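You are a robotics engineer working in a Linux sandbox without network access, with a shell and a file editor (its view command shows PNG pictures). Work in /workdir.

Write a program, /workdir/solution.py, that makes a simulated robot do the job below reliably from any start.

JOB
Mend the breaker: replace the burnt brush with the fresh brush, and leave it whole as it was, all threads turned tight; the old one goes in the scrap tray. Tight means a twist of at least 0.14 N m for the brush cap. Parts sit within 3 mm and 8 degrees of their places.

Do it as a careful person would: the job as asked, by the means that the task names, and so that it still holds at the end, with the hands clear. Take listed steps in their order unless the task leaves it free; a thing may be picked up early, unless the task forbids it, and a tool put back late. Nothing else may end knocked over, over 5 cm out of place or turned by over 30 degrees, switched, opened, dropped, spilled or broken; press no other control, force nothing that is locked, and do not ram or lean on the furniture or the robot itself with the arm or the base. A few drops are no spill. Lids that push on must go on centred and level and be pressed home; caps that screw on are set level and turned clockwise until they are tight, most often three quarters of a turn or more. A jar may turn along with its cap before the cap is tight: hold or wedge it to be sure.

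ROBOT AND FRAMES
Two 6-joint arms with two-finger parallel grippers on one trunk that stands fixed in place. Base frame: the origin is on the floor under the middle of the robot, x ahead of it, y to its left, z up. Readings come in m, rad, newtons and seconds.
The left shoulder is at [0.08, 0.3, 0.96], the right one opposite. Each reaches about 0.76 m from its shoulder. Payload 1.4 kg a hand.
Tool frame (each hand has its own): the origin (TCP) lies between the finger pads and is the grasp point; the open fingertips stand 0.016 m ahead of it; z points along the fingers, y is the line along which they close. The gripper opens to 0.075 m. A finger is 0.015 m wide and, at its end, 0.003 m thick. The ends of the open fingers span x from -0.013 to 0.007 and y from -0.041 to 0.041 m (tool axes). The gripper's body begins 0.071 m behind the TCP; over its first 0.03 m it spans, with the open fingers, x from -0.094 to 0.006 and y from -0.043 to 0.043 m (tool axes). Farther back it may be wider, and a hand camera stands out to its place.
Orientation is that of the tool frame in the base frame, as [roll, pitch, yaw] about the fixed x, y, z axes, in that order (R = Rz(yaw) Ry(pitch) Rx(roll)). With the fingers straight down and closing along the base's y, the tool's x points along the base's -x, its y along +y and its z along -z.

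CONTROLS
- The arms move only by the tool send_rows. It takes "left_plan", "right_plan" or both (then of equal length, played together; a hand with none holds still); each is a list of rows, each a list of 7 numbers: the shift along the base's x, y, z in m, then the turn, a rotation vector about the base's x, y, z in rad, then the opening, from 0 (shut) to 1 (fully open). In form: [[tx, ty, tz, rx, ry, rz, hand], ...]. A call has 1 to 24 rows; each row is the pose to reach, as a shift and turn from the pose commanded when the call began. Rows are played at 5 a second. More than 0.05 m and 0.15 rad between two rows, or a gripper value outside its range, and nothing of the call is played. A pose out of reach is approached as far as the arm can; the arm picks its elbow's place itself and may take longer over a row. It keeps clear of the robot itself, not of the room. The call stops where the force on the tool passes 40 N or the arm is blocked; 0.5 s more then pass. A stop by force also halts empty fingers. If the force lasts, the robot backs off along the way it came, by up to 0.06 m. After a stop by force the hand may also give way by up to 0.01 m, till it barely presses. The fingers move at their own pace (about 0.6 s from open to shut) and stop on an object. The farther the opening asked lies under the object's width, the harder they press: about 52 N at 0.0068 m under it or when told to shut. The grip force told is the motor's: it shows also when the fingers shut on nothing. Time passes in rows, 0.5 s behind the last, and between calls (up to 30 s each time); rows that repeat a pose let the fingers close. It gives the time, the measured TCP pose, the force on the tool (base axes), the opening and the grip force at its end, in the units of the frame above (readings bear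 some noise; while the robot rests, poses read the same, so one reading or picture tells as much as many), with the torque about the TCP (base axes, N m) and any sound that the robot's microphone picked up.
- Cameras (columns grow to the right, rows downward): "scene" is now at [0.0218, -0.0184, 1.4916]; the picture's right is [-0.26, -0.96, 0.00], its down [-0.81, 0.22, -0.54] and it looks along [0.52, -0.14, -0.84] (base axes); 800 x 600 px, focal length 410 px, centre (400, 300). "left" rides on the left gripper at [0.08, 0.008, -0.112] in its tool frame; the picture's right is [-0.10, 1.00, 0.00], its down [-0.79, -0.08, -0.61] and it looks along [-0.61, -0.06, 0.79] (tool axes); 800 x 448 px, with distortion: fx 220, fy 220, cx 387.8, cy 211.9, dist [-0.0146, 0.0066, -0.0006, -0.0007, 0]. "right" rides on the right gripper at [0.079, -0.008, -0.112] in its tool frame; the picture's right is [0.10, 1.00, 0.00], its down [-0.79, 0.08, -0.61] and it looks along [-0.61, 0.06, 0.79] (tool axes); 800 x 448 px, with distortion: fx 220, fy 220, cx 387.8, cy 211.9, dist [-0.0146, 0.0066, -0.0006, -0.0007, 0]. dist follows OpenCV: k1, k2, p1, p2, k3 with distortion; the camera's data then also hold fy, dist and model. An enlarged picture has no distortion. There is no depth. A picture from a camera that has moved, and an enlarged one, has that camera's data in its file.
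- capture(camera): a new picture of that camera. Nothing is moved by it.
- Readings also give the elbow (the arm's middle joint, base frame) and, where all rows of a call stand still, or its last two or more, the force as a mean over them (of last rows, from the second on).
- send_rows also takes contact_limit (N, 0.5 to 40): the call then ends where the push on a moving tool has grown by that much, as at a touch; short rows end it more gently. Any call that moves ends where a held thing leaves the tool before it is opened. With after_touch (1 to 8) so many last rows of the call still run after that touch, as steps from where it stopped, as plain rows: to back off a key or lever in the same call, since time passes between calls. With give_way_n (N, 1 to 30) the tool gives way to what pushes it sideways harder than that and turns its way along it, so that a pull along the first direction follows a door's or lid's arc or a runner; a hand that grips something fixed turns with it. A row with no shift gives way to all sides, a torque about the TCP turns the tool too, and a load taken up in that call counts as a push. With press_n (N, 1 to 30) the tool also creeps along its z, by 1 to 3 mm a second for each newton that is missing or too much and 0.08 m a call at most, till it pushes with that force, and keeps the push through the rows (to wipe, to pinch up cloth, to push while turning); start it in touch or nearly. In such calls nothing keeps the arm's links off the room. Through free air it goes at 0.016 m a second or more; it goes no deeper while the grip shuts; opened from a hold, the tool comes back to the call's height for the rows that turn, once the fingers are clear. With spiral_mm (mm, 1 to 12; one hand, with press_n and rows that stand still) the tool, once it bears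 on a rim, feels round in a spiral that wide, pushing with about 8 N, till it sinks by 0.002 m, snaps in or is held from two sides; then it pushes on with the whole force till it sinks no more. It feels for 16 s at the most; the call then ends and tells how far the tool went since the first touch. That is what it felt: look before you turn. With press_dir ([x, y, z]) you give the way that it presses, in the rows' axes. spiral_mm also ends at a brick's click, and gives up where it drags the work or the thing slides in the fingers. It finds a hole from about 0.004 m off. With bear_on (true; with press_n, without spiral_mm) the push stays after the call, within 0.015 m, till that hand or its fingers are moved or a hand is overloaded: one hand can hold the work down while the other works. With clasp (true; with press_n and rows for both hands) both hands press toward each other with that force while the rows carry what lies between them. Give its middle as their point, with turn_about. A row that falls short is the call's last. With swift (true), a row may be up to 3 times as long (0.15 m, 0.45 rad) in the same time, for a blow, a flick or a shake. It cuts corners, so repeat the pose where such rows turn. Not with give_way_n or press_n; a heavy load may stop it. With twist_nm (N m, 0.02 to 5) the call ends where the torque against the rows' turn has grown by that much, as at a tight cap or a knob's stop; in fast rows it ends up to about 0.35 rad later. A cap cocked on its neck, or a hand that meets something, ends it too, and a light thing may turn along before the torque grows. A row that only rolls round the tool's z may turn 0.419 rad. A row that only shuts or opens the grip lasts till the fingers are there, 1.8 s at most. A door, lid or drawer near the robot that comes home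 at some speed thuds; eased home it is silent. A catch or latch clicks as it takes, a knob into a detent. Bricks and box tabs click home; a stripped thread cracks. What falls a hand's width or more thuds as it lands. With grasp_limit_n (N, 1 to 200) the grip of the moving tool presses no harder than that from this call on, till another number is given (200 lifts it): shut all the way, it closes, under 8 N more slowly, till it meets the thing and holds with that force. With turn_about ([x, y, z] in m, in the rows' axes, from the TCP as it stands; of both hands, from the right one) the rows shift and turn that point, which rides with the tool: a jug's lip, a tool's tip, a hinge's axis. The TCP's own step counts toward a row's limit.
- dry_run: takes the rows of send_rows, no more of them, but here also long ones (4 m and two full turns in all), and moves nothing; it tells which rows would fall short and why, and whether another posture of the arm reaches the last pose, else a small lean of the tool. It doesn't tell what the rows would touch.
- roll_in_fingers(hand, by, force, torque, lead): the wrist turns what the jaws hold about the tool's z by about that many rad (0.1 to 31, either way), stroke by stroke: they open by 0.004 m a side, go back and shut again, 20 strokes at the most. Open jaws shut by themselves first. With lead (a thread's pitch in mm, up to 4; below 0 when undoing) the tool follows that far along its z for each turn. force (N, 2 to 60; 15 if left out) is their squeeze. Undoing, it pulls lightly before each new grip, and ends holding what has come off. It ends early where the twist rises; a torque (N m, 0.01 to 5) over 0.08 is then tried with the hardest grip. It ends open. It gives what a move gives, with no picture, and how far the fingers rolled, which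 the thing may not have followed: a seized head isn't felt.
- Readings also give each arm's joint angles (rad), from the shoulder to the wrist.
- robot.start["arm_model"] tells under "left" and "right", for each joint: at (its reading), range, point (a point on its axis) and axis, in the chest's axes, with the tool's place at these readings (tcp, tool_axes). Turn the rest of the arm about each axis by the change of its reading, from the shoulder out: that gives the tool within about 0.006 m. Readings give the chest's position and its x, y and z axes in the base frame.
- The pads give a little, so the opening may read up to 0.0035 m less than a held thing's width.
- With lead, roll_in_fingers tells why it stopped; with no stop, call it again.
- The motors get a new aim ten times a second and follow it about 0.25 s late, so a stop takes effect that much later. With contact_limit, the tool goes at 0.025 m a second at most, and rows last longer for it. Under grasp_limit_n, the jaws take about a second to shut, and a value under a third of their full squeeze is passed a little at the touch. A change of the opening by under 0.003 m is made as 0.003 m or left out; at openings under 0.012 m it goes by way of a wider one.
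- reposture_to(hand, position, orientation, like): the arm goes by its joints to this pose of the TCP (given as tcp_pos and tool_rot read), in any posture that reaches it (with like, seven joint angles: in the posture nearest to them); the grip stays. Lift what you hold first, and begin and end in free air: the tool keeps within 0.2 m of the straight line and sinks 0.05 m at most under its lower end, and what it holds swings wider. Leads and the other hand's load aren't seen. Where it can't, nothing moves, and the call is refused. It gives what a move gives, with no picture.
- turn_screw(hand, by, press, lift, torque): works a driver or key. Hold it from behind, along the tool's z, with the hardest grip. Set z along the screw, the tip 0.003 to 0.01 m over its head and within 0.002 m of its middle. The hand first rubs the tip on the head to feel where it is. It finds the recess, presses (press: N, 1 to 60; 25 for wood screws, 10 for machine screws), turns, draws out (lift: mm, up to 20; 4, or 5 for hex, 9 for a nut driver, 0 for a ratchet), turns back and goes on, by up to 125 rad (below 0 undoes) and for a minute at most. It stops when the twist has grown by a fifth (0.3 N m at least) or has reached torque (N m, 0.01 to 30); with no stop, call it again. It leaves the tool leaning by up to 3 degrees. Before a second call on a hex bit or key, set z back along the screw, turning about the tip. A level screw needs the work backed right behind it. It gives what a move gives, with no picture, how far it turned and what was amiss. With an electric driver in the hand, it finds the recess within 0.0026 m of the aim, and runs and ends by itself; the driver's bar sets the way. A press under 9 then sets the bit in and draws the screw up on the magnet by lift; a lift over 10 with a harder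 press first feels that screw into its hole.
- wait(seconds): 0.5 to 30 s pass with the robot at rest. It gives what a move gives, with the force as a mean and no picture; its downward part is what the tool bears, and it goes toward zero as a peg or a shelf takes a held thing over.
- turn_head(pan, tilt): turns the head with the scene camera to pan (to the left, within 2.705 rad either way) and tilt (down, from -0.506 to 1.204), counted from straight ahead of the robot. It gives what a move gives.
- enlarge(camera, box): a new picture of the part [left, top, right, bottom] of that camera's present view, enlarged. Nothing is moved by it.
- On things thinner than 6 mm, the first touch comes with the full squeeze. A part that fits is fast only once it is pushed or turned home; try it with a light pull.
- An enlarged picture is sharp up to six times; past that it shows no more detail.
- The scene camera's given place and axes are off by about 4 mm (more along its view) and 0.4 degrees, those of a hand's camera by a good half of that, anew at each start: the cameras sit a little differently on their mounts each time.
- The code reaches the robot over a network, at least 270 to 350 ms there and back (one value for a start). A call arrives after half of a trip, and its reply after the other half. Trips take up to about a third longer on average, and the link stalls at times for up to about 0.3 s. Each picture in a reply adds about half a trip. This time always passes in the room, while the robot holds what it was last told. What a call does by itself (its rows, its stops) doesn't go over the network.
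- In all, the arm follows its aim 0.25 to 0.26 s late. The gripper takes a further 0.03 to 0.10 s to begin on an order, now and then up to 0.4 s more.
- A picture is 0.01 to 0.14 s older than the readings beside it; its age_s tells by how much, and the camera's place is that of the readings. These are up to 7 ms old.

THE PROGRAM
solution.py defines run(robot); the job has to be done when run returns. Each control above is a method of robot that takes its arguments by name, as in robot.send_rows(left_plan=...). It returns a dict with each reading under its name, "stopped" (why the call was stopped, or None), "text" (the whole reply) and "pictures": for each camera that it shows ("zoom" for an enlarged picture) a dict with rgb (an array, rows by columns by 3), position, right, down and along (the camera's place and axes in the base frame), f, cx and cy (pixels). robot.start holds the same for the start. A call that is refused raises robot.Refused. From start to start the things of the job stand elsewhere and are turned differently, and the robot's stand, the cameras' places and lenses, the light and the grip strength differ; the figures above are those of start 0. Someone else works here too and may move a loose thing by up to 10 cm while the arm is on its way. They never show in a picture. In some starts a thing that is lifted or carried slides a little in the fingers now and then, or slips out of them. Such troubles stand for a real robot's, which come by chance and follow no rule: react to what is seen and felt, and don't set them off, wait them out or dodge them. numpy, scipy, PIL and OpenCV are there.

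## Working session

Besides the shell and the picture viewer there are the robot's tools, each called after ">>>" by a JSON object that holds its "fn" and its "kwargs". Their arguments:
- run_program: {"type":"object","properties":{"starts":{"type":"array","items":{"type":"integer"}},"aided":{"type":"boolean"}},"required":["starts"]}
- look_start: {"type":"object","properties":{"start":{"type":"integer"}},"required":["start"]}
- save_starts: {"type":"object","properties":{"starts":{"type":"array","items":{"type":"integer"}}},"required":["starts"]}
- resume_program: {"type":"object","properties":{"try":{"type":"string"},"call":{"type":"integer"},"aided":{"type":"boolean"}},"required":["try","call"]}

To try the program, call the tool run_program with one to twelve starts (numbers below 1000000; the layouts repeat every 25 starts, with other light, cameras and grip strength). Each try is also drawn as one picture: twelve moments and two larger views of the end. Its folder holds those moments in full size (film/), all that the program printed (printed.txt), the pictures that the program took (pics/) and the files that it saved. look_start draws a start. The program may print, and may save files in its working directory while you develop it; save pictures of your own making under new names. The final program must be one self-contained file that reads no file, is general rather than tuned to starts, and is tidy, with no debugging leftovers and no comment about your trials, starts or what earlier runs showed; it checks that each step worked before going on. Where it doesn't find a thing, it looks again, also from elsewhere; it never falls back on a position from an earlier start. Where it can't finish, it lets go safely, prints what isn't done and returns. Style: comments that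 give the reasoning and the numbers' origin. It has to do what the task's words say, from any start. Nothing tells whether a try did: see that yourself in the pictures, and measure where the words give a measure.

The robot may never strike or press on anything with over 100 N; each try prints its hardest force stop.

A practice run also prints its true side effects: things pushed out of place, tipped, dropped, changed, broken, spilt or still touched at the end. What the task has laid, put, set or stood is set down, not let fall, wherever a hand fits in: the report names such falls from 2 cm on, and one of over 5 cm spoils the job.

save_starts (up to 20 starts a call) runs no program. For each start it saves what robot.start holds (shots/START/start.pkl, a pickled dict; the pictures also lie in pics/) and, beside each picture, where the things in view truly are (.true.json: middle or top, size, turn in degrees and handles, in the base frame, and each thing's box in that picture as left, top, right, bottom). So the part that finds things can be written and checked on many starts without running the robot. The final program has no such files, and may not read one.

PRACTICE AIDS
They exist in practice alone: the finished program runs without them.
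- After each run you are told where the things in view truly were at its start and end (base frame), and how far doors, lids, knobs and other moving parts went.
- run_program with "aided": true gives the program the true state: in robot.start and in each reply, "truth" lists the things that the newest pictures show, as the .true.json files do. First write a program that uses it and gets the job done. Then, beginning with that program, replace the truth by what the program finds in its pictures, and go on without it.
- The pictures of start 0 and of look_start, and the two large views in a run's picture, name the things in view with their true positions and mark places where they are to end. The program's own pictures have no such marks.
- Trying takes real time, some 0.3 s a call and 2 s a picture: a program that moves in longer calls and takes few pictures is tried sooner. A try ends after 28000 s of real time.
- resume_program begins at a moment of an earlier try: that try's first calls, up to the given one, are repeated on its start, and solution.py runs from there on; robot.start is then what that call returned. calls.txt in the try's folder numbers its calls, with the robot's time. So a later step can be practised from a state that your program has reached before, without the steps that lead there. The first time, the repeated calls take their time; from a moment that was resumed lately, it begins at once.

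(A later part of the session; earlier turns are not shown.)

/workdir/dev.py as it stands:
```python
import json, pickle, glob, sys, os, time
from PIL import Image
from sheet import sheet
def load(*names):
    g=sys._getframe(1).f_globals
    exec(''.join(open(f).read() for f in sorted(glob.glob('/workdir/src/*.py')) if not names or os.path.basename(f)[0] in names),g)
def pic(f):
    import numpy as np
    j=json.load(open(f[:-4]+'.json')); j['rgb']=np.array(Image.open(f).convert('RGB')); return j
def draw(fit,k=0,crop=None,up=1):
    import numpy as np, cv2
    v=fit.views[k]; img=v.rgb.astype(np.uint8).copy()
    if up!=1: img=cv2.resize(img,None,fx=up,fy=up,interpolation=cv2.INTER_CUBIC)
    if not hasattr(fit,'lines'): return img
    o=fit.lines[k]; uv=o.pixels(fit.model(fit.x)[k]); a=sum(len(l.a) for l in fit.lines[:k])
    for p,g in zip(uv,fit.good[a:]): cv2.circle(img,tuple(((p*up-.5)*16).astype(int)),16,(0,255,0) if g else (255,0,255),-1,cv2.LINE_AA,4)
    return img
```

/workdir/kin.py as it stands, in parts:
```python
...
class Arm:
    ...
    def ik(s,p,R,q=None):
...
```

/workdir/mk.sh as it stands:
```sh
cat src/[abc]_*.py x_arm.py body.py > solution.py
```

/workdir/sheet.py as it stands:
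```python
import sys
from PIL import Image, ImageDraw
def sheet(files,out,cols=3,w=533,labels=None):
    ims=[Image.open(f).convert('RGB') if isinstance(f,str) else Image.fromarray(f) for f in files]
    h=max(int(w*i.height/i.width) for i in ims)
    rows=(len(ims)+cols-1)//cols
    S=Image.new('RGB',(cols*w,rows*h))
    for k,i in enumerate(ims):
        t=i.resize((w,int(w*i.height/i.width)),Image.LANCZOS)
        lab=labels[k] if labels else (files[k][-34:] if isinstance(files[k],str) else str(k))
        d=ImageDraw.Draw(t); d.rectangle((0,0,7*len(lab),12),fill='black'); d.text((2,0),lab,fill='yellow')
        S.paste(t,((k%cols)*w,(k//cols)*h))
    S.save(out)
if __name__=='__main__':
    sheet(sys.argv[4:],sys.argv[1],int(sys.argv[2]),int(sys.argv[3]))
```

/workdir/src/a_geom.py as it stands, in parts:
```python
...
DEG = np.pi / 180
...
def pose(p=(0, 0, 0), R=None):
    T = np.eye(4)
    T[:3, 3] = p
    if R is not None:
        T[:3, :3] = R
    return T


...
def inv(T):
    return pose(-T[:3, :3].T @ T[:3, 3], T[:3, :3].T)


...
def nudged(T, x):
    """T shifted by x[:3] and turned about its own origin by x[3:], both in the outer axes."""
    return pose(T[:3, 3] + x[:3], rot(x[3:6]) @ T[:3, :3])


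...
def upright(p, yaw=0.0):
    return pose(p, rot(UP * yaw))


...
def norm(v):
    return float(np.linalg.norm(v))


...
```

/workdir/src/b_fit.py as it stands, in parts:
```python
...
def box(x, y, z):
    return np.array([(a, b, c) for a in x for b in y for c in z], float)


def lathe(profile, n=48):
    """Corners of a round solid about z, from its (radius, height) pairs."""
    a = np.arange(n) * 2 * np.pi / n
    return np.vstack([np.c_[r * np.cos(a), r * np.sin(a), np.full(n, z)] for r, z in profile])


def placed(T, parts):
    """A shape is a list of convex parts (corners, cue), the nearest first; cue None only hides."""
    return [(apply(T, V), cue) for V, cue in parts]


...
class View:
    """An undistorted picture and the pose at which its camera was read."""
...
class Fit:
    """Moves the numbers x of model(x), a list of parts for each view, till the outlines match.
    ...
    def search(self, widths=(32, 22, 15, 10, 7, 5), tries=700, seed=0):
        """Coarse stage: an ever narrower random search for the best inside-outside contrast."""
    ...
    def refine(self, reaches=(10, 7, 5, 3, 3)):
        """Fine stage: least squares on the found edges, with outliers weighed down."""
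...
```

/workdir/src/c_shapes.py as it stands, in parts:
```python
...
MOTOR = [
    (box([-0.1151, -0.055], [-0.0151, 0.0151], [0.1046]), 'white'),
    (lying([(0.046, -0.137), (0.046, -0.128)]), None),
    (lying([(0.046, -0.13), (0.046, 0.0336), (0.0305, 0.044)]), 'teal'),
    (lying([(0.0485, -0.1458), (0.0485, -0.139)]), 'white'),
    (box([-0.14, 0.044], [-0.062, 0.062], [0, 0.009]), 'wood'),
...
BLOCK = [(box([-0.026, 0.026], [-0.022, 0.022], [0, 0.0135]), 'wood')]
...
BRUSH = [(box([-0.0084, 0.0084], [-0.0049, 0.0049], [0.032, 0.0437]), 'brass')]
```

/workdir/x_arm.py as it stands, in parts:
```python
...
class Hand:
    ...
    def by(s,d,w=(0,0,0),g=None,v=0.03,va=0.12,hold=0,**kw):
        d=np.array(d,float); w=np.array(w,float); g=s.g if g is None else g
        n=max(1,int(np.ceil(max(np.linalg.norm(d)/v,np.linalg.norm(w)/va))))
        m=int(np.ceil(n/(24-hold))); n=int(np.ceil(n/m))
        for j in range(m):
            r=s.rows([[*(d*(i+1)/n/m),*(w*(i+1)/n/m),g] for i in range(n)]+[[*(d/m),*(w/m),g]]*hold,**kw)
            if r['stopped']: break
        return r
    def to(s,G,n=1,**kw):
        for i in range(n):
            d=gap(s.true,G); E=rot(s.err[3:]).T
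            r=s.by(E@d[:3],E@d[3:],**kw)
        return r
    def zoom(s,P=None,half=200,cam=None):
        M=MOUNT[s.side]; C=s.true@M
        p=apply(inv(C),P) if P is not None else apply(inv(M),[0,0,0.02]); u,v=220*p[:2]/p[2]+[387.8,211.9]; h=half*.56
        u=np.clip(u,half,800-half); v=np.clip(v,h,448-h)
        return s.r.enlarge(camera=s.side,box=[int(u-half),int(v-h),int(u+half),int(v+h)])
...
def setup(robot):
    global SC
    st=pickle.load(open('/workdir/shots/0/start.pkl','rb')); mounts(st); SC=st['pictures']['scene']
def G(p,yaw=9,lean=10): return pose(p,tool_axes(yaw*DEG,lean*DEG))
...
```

```bash
cd /workdir; d=$(ls -d runs/* | tail -1); cat $d/printed.txt | cut -c1-150 | grep -v "look err\|servo gap\|fresh\|cover" | head -24; tail -1 $d/calls.txt;  python3 sheet.py v/a.png 2 640 $(ls $d/pics/*zoom.png | tail -14 | sed -n '2p;4p;8p;11p;14p;5p')
```

```text
gripped t=429.7 p=[393.64  53.39 877.33] rot=[ 0.75 -9.94  8.51] F=[0.2 0.6 0.8] T=[-0.01 -0.02  0.06] w=33.1 ff=30.2
turned t=432.5 p=[392.94  53.69 877.73] rot=[ 1.3  -7.89 41.59] F=[ 2.8 -1.3  1.5] T=[ 0.    0.03 -0.05] w=33.1 ff=30.4
up t=433.9 p=[392.24  53.79 880.83] rot=[ 1.26 -7.76 41.87] F=[-0.7 -0.3 -1.5] T=[-0.01 -0.04  0.01] w=33.1 ff=30.4
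up t=435.5 p=[393.14  52.89 891.73] rot=[ 1.15 -7.48 41.96] F=[ 1.5 -0.9 -0.1] T=[ 0.01 -0.05  0.01] w=33.1 ff=30.2
up t=436.9 p=[392.34  53.69 897.13] rot=[ 1.38 -7.27 41.97] F=[-0.2  0.3 -1.4] T=[ 0.   -0.03 -0.03] w=33.1 ff=29.8
up t=438.3 p=[392.04  53.79 905.83] rot=[ 1.27 -7.31 41.97] F=[ 1.2 -0.5 -0.5] T=[ 0.04 -0.03 -0.01] w=33.1 ff=30.0
   truth brush cap [0.392, 0.055, 0.899] [0.034, 0.034, 0.03] yaw -43.0 tilt 3
   truth burnt brush [0.393, 0.055, 0.854] [0.017, 0.01, 0.044] yaw -81.0 tilt 0
   truth brush cap [0.392, 0.055, 0.924] [0.034, 0.034, 0.03] yaw -76.0 tilt 1
   truth burnt brush [0.393, 0.055, 0.854] [0.017, 0.01, 0.044] yaw -81.0 tilt 0
low t=448.2 p=[287.64 360.29 779.03] rot=[ 0.43 -8.74  8.72] F=[-1.7  0.   0.6] T=[ 0.    0.02 -0.02] w=33.1 ff=30.4
   truth brush cap [0.288, 0.379, 0.774] [0.034, 0.034, 0.03] yaw -76.0 tilt 4
  STOP stopped in row 8 (left hand): the force on the tool changed by as much as was asked; the commanded pose now lies on the row's line, as far alon
  NOTE ["stopped in row 8 (left hand): the force on the tool changed by as much as was asked; the commanded pose now lies on the row's line, as far al
down t=450.9 p=[295.04 360.09 764.43] rot=[  0.52 -10.05   8.89] F=[-0.5  0.3  1.5] T=[-0.02 -0.04  0.01] w=33.1 ff=30.2
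   truth brush cap [0.296, 0.379, 0.76] [0.034, 0.034, 0.03] yaw -76.0 tilt 4
   truth brush cap [0.296, 0.379, 0.759] [0.034, 0.034, 0.03] yaw -76.0 tilt 0
   truth burnt brush [0.393, 0.055, 0.854] [0.017, 0.01, 0.044] yaw -81.0 tilt 0
   truth brush cap [0.296, 0.379, 0.759] [0.034, 0.034, 0.03] yaw -76.0 tilt 0
   truth burnt brush [0.393, 0.055, 0.854] [0.017, 0.01, 0.044] yaw -81.0 tilt 0
   truth brush cap [0.296, 0.379, 0.759] [0.034, 0.034, 0.03] yaw -76.0 tilt 0
   truth burnt brush [0.393, 0.055, 0.854] [0.017, 0.01, 0.044] yaw -81.0 tilt 0
   truth brush cap [0.296, 0.379, 0.759] [0.034, 0.034, 0.03] yaw -76.0 tilt 0
   truth burnt brush [0.393, 0.055, 0.854] [0.017, 0.01, 0.044] yaw -81.0 tilt 0
392 480.5 s enlarge
```

View /workdir/v/a.png

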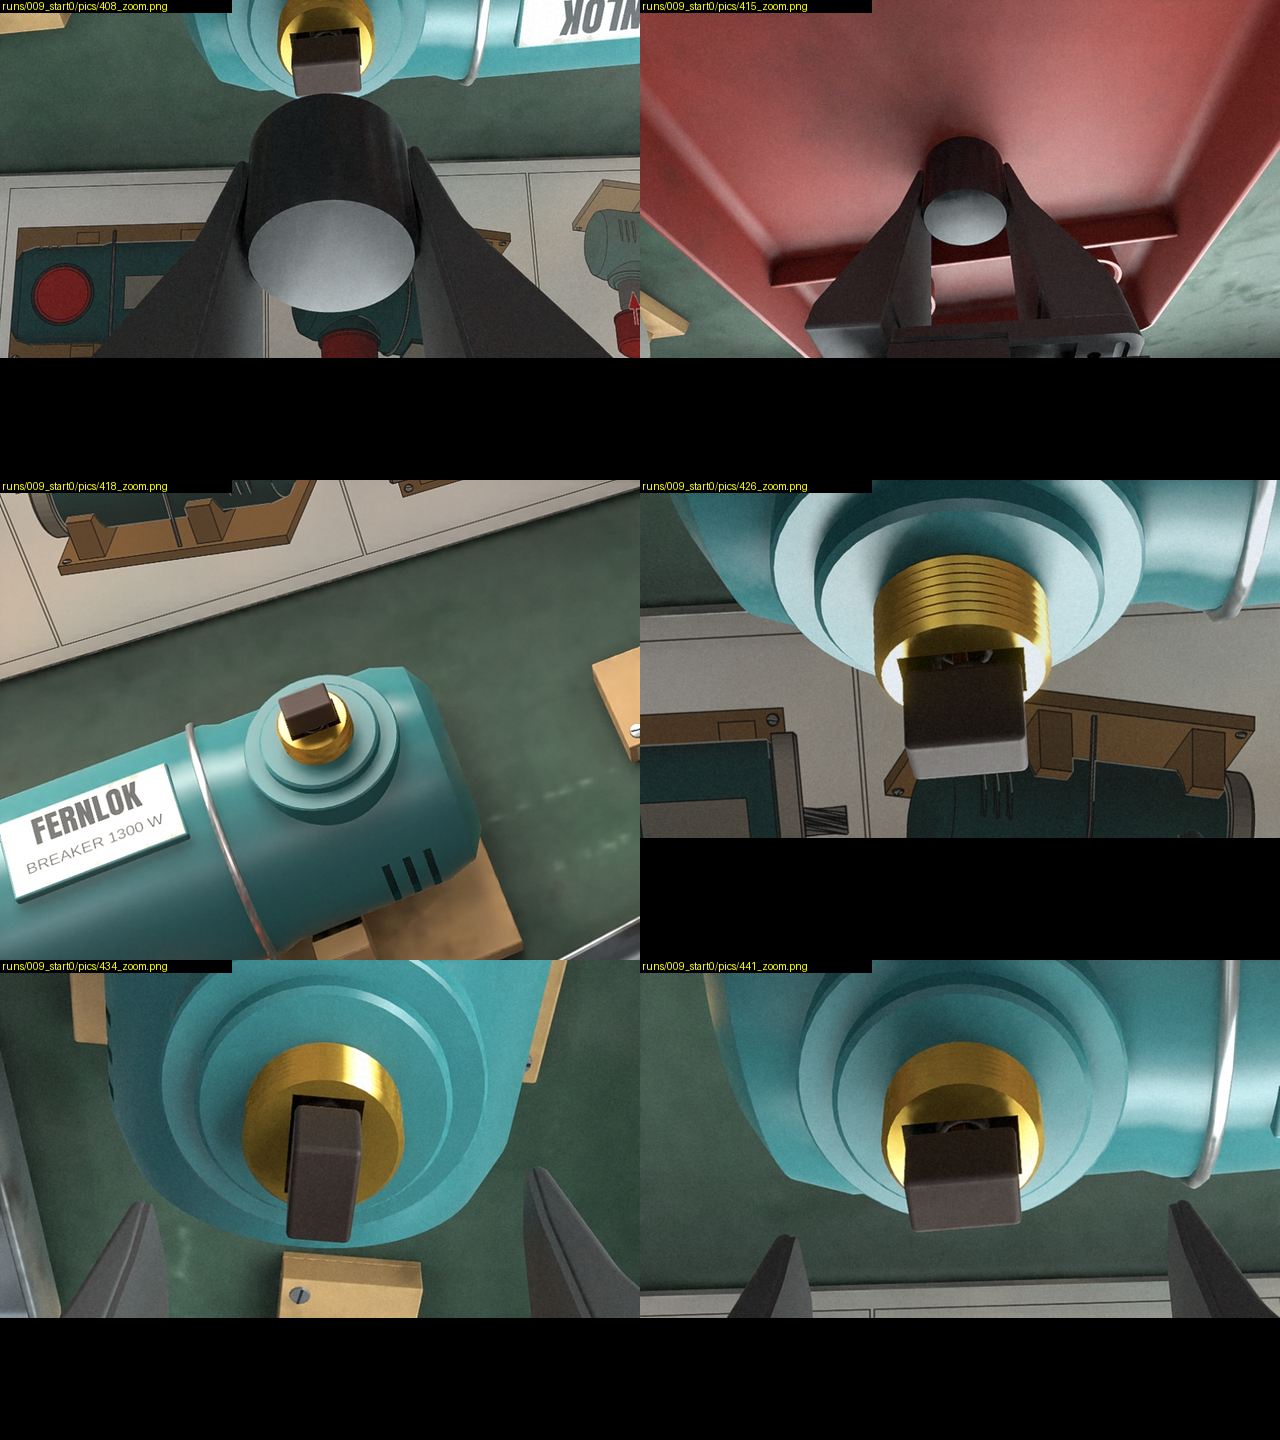

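```bash
cd /workdir; cat > body.py <<'E'
import sys; sys.path.insert(0,'/workdir')
from kin import Arm
def run(robot):
    setup(robot); st=pickle.load(open('/workdir/shots/0/start.pkl','rb'))
    rng=np.random.default_rng(1); out=[]; fing=[]
    H={'left':Hand(robot,'left',[-3,-15.4,4.9,-2.5,-6,2.9]),'right':Hand(robot,'right',[2,6,3,1,-4,-1.5])}
    H['left'].g=.7
    def shot(h,tag):
        a=robot.capture(camera=h.side)['pictures'][h.side]; b=h.zoom(C+[0,0.02,.81],200)['pictures']['zoom']
        out.append((h.side,tag,{k:v for k,v in h.last.items() if k!='pictures'},a,b))
    for k in('left','right'):
        h=H[k]; arm=Arm(st,k); sg=1 if k=='left' else -1
        h.by([0,0,.04])
        h.to(G([.33,sg*.3,.95],sg*-20,25),1)
        for g in (1,.67,.44,.22,0):
            h.by([0,0,0],g=g,hold=3); fing.append((k,h.w,robot.capture(camera=k)['pictures'][k],h.zoom(None,100)['pictures']['zoom']))
        h.by([0,0,0],g=.8,hold=3)
        n=0
        while n<26:
            p=np.array([rng.uniform(.29,.45),rng.uniform(-.08,.2) if k=='left' else rng.uniform(-.18,.08),rng.uniform(.915,.96)])
            head=np.arctan2(*(C+[.1,0,0]-p)[1::-1])/DEG
            T=G(p,head+rng.uniform(-50,40)*sg,rng.uniform(3,30))
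            Tr=nudged(T,-h.err)
            if arm.ik(Tr[:3,3]+[0,0,.01],Tr[:3,:3])[1]>1e-4: continue
            h.to(T,1); shot(h,'rand'); n+=1
        h.to(G(C+[0,0,.92],9,15 if k=='left' else 30),2)
        for ax in range(3):
            for d in (.012,.004,-.012,-.004):
                h.by(np.eye(3)[ax]*d); shot(h,'step')
        h.to(G([.35,sg*.33,.96],0,10),1)
    pickle.dump((out,fing),open('cal.pkl','wb'))
E
sh mk.sh
```

```text
(no output)
```

>>> {"fn": "resume_program", "kwargs": {"try": "runs/009_start0", "call": 392}}

```text
start 0: the program ran to its end; ended at 736 s after 270 calls; force stops 0; side effects: none; picture: runs/010_start0/film.png
truly, at the start (base frame, m): fresh brush middle [0.435, -0.08, 0.765], turned -81.0 degrees; brush cover middle [0.393, 0.055, 0.866], turned -81.0 degrees; scrap top [0.288, -0.063, 0.744], turned -75.0 degrees; red tray middle [0.276, 0.376, 0.758], turned -81.0 degrees; scrap tray middle [0.288, -0.063, 0.754], turned -75.0 degrees; brush leaflet middle [0.622, 0.11, 0.873], turned -85.0 degrees
truly, at the end (base frame, m): fresh brush middle [0.435, -0.08, 0.765], turned -81.0 degrees; brush cap middle [0.296, 0.379, 0.759], turned -76.0 degrees; brush cover middle [0.257, 0.118, 0.76], turned -82.0 degrees; burnt brush middle [0.393, 0.055, 0.854], turned -81.0 degrees; scrap top [0.288, -0.063, 0.744], turned -75.0 degrees; red tray middle [0.276, 0.376, 0.758], turned -81.0 degrees; scrap tray middle [0.288, -0.063, 0.754], turned -75.0 degrees; brush leaflet middle [0.622, 0.11, 0.873], turned -85.0 degrees
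```

```bash
cd /workdir; d=$(ls -d runs/* | tail -1); ls -la $d; python3 - <<E
import pickle
from sheet import sheet
out,fing=pickle.load(open('$d/cal.pkl','rb'))
print([f[1] for f in fing],[(f[3]['f'],f[3]['cx'],f[3]['cy']) for f in fing[::5]])
sheet([fing[0][2]['rgb'],fing[0][3]['rgb'],fing[3][2]['rgb'],fing[3][3]['rgb']],'v/a.png',2,800)
E
```

```text
total 182104
drwxr-xr-x  4 agent agent      4096 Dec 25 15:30 .
drwxr-xr-x 11 agent agent      4096 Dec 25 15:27 ..
-rw-r--r--  1 agent agent 185152180 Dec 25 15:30 cal.pkl
-rw-r--r--  1 agent agent     13779 Jan  1  1970 calls.txt
drwxr-xr-x  2 agent agent      4096 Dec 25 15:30 film
-rw-r--r--  1 agent agent   1255316 Jan  1  1970 film.png
drwxr-xr-x  2 agent agent     12288 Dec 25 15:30 pics
-rw-r--r--  1 agent agent         0 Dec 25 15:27 printed.txt
-rw-r--r--  1 agent agent     18124 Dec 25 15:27 solution.py
[0.075, 0.05, 0.0321, 0.0161, 0.0, 0.075, 0.05, 0.0331, 0.0169, 0.0] [(876.4, 402.6, 323.3), (876.6, 406.5, 323.3)]
```

View /workdir/v/a.png

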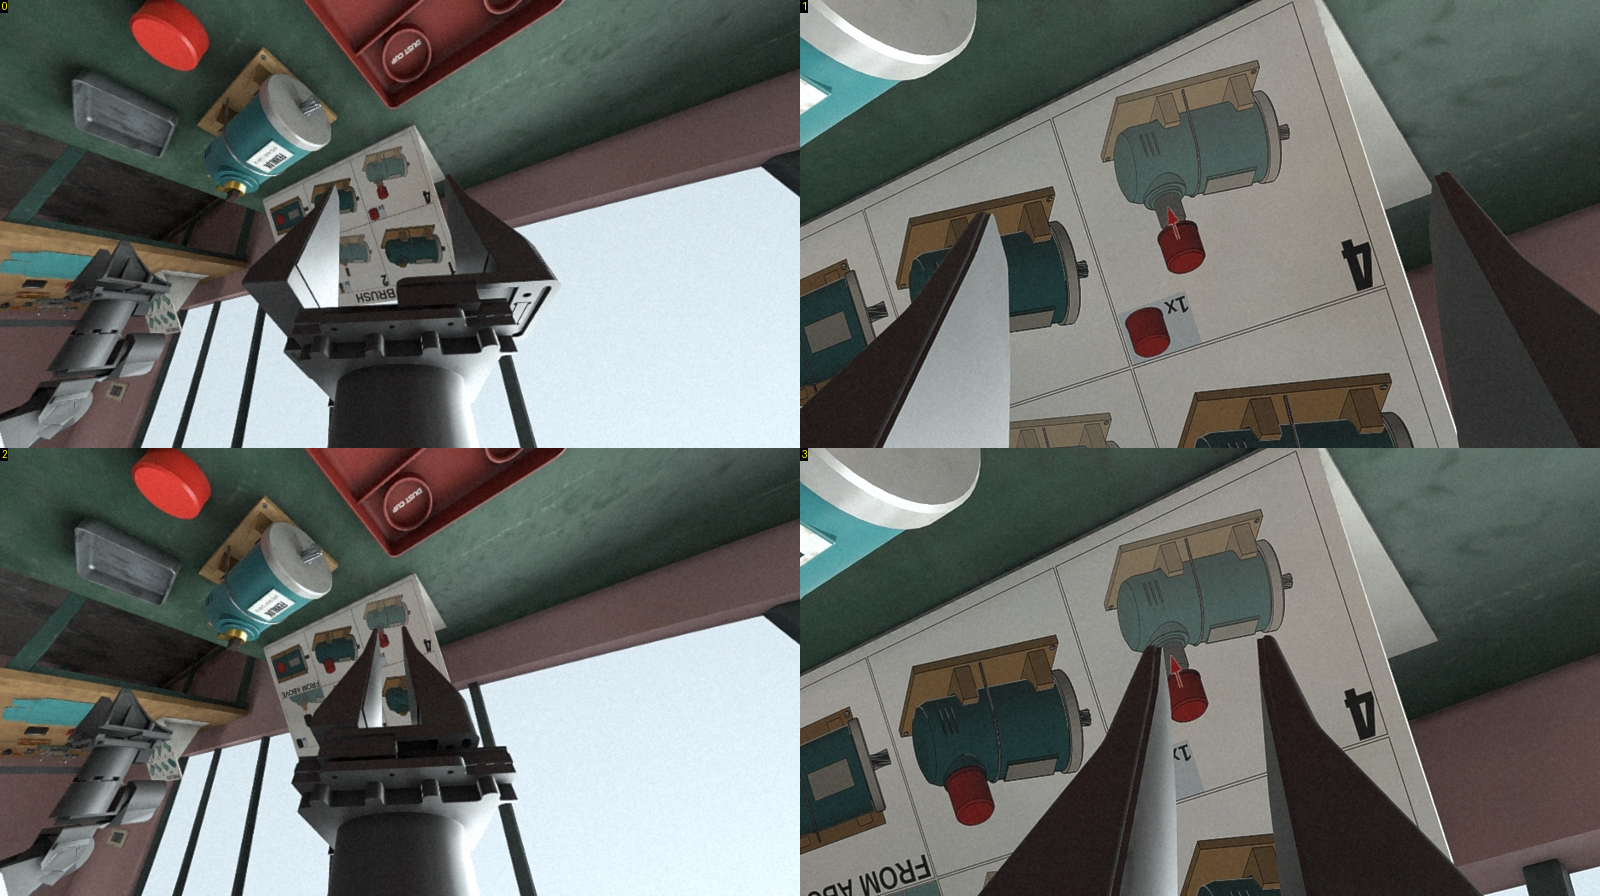

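```bash
df -h /workdir | tail -1
```

```text
/dev/vda        252G  1.9G   80G   3% /
```

```bash
cd /workdir; cat > tri.py <<'E'
from dev import *; load('a','b','c')
np.set_printoptions(precision=1,suppress=True,linewidth=200)
out,fing=pickle.load(open('runs/010_start0/cal.pkl','rb'))
pickle.dump(fing,open('v/fing.pkl','wb'))
st=pickle.load(open('shots/0/start.pkl','rb')); k='left'
M=inv(pose(st[k+'_tcp_pos'],Rotation.from_euler('xyz',st[k+'_tool_rot']).as_matrix()))@View(st['pictures'][k]).read
print(M*1000)
def tri(obs,f,c):
    A=[];b=[]
    for uv,w,sg in obs:
        d=M[:3,:3]@np.r_[(np.array(uv)-c)/f,1]; d/=norm(d); o=M[:3,3]-[0,sg*w/2,0]; Q=np.eye(3)-np.outer(d,d); A.append(Q); b.append(Q@o)
    return 1000*np.linalg.lstsq(np.vstack(A),np.concatenate(b),rcond=None)[0]
z=(876.4,np.array([402.6,323.3])); F=(220,np.array([387.8,211.9]))
print('tip inner -',tri([((192,213),.075,-1),((362,198),.0161,-1)],*z))
print('tip outer -',tri([((181,214),.075,-1),((352,199),.0161,-1)],*z))
print('inner corner -',tri([((209,262),.075,-1),((376,250),.0161,-1)],*z))
print('tip inner +',tri([((637,175),.075,1),((458,189),.0161,1)],*z))
print('shoulder -',tri([((243,283),.075,-1),((308,274),.0161,-1)],*F))
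print('shoulder +',tri([((560,282),.075,1),((477,289),.0161,1)],*F))
ims=[]
for i in (0,4,5,9):
    r=fing[i][3]['rgb']; ims.append(np.clip((r[120:448]/255.)**.6*255,0,255).astype(np.uint8))
sheet(ims,'v/a.png',2,800)
E
python3 tri.py
```

```text
[[ -97.3 -787.4 -608.7   80.4]
 [ 995.3  -77.6  -58.8    7.7]
 [  -0.9 -611.5  791.2 -112.3]
 [   0.     0.     0.  1000. ]]
tip inner - [ 7.2  1.8 18.5]
tip outer - [ 7.7  0.2 17.6]
inner corner - [-1.5  3.3 15.8]
tip inner + [ 8.3  2.  16.7]
shoulder - [  3.8 -26.3 -54.1]
shoulder + [  6.2  25.3 -65.5]
```

View /workdir/v/a.png

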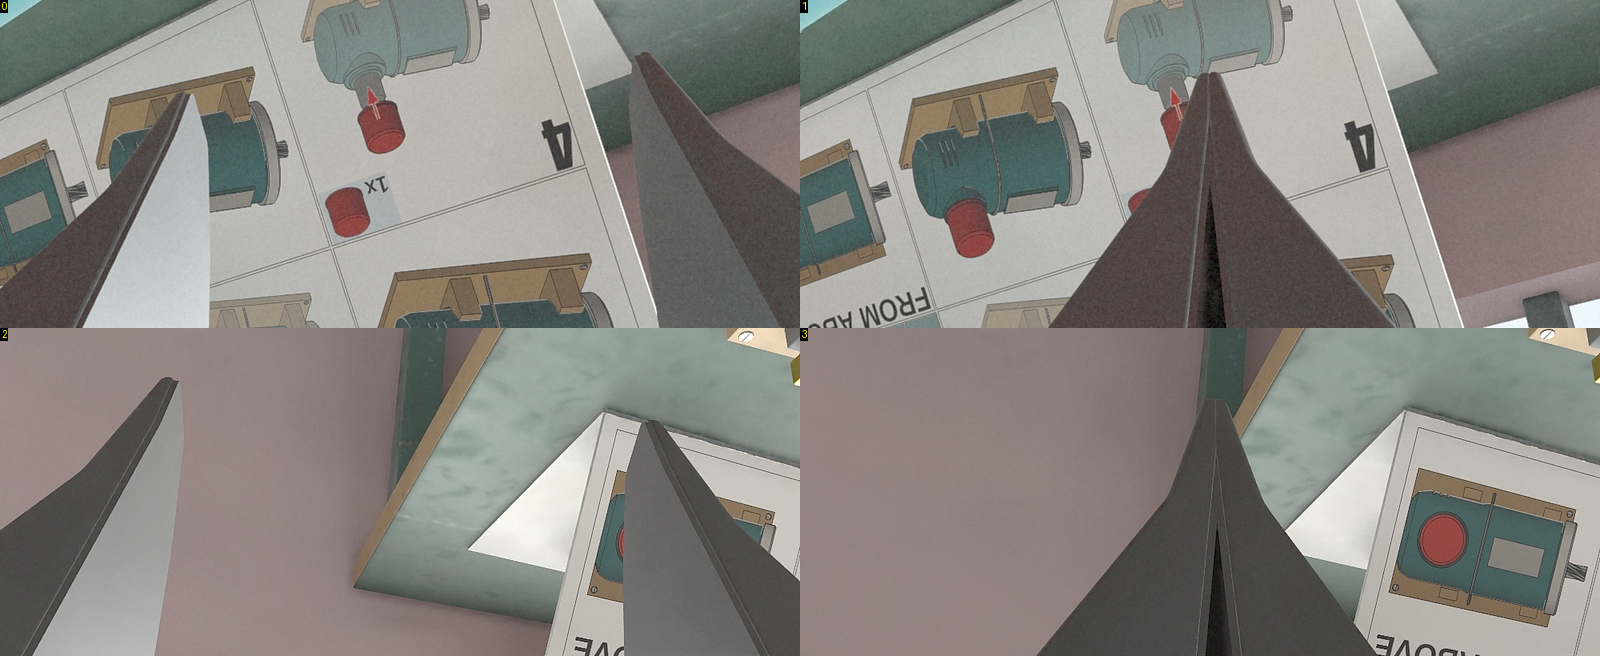

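```bash
cd /workdir; cat > fitfing.py <<'E'
from dev import *; load('a','b','c')
np.set_printoptions(precision=2,suppress=True,linewidth=200)
fing=pickle.load(open('v/fing.pkl','rb')); st=pickle.load(open('shots/0/start.pkl','rb'))
MT={k:inv(pose(st[k+'_tcp_pos'],Rotation.from_euler('xyz',st[k+'_tool_rot']).as_matrix()))@View(st['pictures'][k]).read for k in('left','right')}
P0=dict(t0=.002,t1=.007,z1=-.008,t2=.027,xa=-.002,xb=-.07,yb=.001); names=list(P0); n=len(names)
def fingers(P,w):
    xm=P['xa']+(P['xb']-P['xa'])*(.016-P['z1'])/.076; ym=P['yb']*(.016-P['z1'])/.076
    a=[(.0065,0,.016),(.0065,P['t0'],.016),(P['xa'],0,.016),(P['xa'],P['t0'],.016)]
    b=[(.0065,ym,P['z1']),(.0065,P['t1'],P['z1']),(xm,ym,P['z1']),(xm,P['t1'],P['z1'])]
    c=[(.0065,P['yb'],-.06),(.0065,P['t2'],-.06),(P['xb'],P['yb'],-.06),(P['xb'],P['t2'],-.06)]
    return [((np.array(V)+[0,w/2,0])*[1,s,1],'dark') for V in (a+b,b+c) for s in(1,-1)]
views=[View(f[3]) for f in fing]
def model(x):
    P={k:P0[k]+d for k,d in zip(names,x)}; D=dict(left=x[n:n+3],right=x[n+3:n+6])
    return [placed(inv(pose(D[f[0]])@MT[f[0]]),fingers(P,f[1])) for f in fing]
x0=np.zeros(n+6); x0[n:n+3]=[-.001,-.002,-.001]
ft=Fit(views,model,[.002,.003,.004,.004,.003,.02,.002]+[.002]*6,x0).refine((20,16,12,10,8,6,5,4,3,3))
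print({k:round(float(P0[k]+d),4) for k,d in zip(names,ft.x)},1000*ft.x[n:],ft.share)
sheet([draw(ft,k)[120:] for k in (0,3,5,7)],'v/a.png',2,700)
# holder
fs=['runs/009_start0/pics/%d_zoom.png'%i for i in (418,426,434,441)]; pre=[None]+['runs/009_start0/pics/%d_zoom.png'%i for i in (425,433,440)]
S=upright([.393,.055,.74],-81*DEG); ST=placed(S,MOTOR)+placed(S@pose([.14,.02,.003]),BRUSH)+placed(S@pose([.14,.02,0]),BLOCK)
Q0=dict(hr=.0125,hz=.122,h0=.111,sx=.0093,sy=.0058,bz=.124,bt=.136,bw=.0085,bh=.005,r1=.0222,r2=.027,z2=.106); names=list(Q0); n=len(names)
def holder(Q): return [(box([-Q['bw'],Q['bw']],[-Q['bh'],Q['bh']],[Q['bz'],Q['bt']]),'dark'),(box([-Q['sx'],Q['sx']],[-Q['sy'],Q['sy']],[Q['hz']]),'dark'),(lathe([(Q['hr'],Q['h0']),(Q['hr'],Q['hz'])]),'brass'),(lathe([(Q['r1'],Q['h0'])]),'bright'),(lathe([(Q['r2'],Q['z2'])]),'bright')]
views=[];cams=[];idx=[]
for i,(f,p) in enumerate(zip(fs,pre)):
    v=View(pic(p or f)); piv=v.read@pose([0,0,.14 if i else 0]); rel=inv(piv)@v.read
    x0=np.array([-.004,-.015,.008,-3*DEG,-5.5*DEG,3*DEG]) if i else np.zeros(6)
    ft=Fit([v],lambda x:[placed(inv(nudged(nudged(piv,x0),x)@rel),ST)],[.005]*3+[(1.5 if i else .4)*DEG]*3).search((15,10,7,5)).refine(); cams.append(nudged(nudged(piv,x0),ft.x)@rel)
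    views.append(View(pic(f))); idx.append(i)
    if p: views.append(v); idx.append(i)
def model(x):
    Q={k:Q0[k]+d for k,d in zip(names,x)}; D=x[n:].reshape(-1,6); parts=placed(S,holder(Q))+ST
    return [placed(inv(nudged(cams[i],D[i])),parts) for i in idx]
ft=Fit(views,model,[.001]*n+([.002]*3+[.5*DEG]*3)*4).refine((20,16,12,10,8,6,5,4,3,3))
print({k:round(float(Q0[k]+d),4) for k,d in zip(names,ft.x)},ft.share)
sheet([draw(ft,0)[100:548]]+[draw(ft,k) for k in (1,3,5)],'v/b.png',2,700)
E
python3 fitfing.py && python3 sheet.py v/c.png 1 1400 v/a.png && python3 -c "
from PIL import Image
a=Image.open('/workdir/v/a.png');b=Image.open('/workdir/v/b.png');c=Image.new('RGB',(1400,a.height+b.height));c.paste(a);c.paste(b,(0,a.height));c.save('/workdir/v/c.png')"
```

```text
{'t0': 0.0028, 't1': 0.0077, 'z1': -0.0114, 't2': 0.0278, 'xa': -0.005, 'xb': -0.073, 'yb': 0.0016} [-0.55 -1.7  -3.18 -3.92 -1.58  2.26] 0.4696152463142754
{'hr': 0.013, 'hz': 0.1208, 'h0': 0.1101, 'sx': 0.009, 'sy': 0.0055, 'bz': 0.1215, 'bt': 0.1355, 'bw': 0.0085, 'bh': 0.0046, 'r1': 0.0217, 'r2': 0.0275, 'z2': 0.1061} 0.6373193166885677
```

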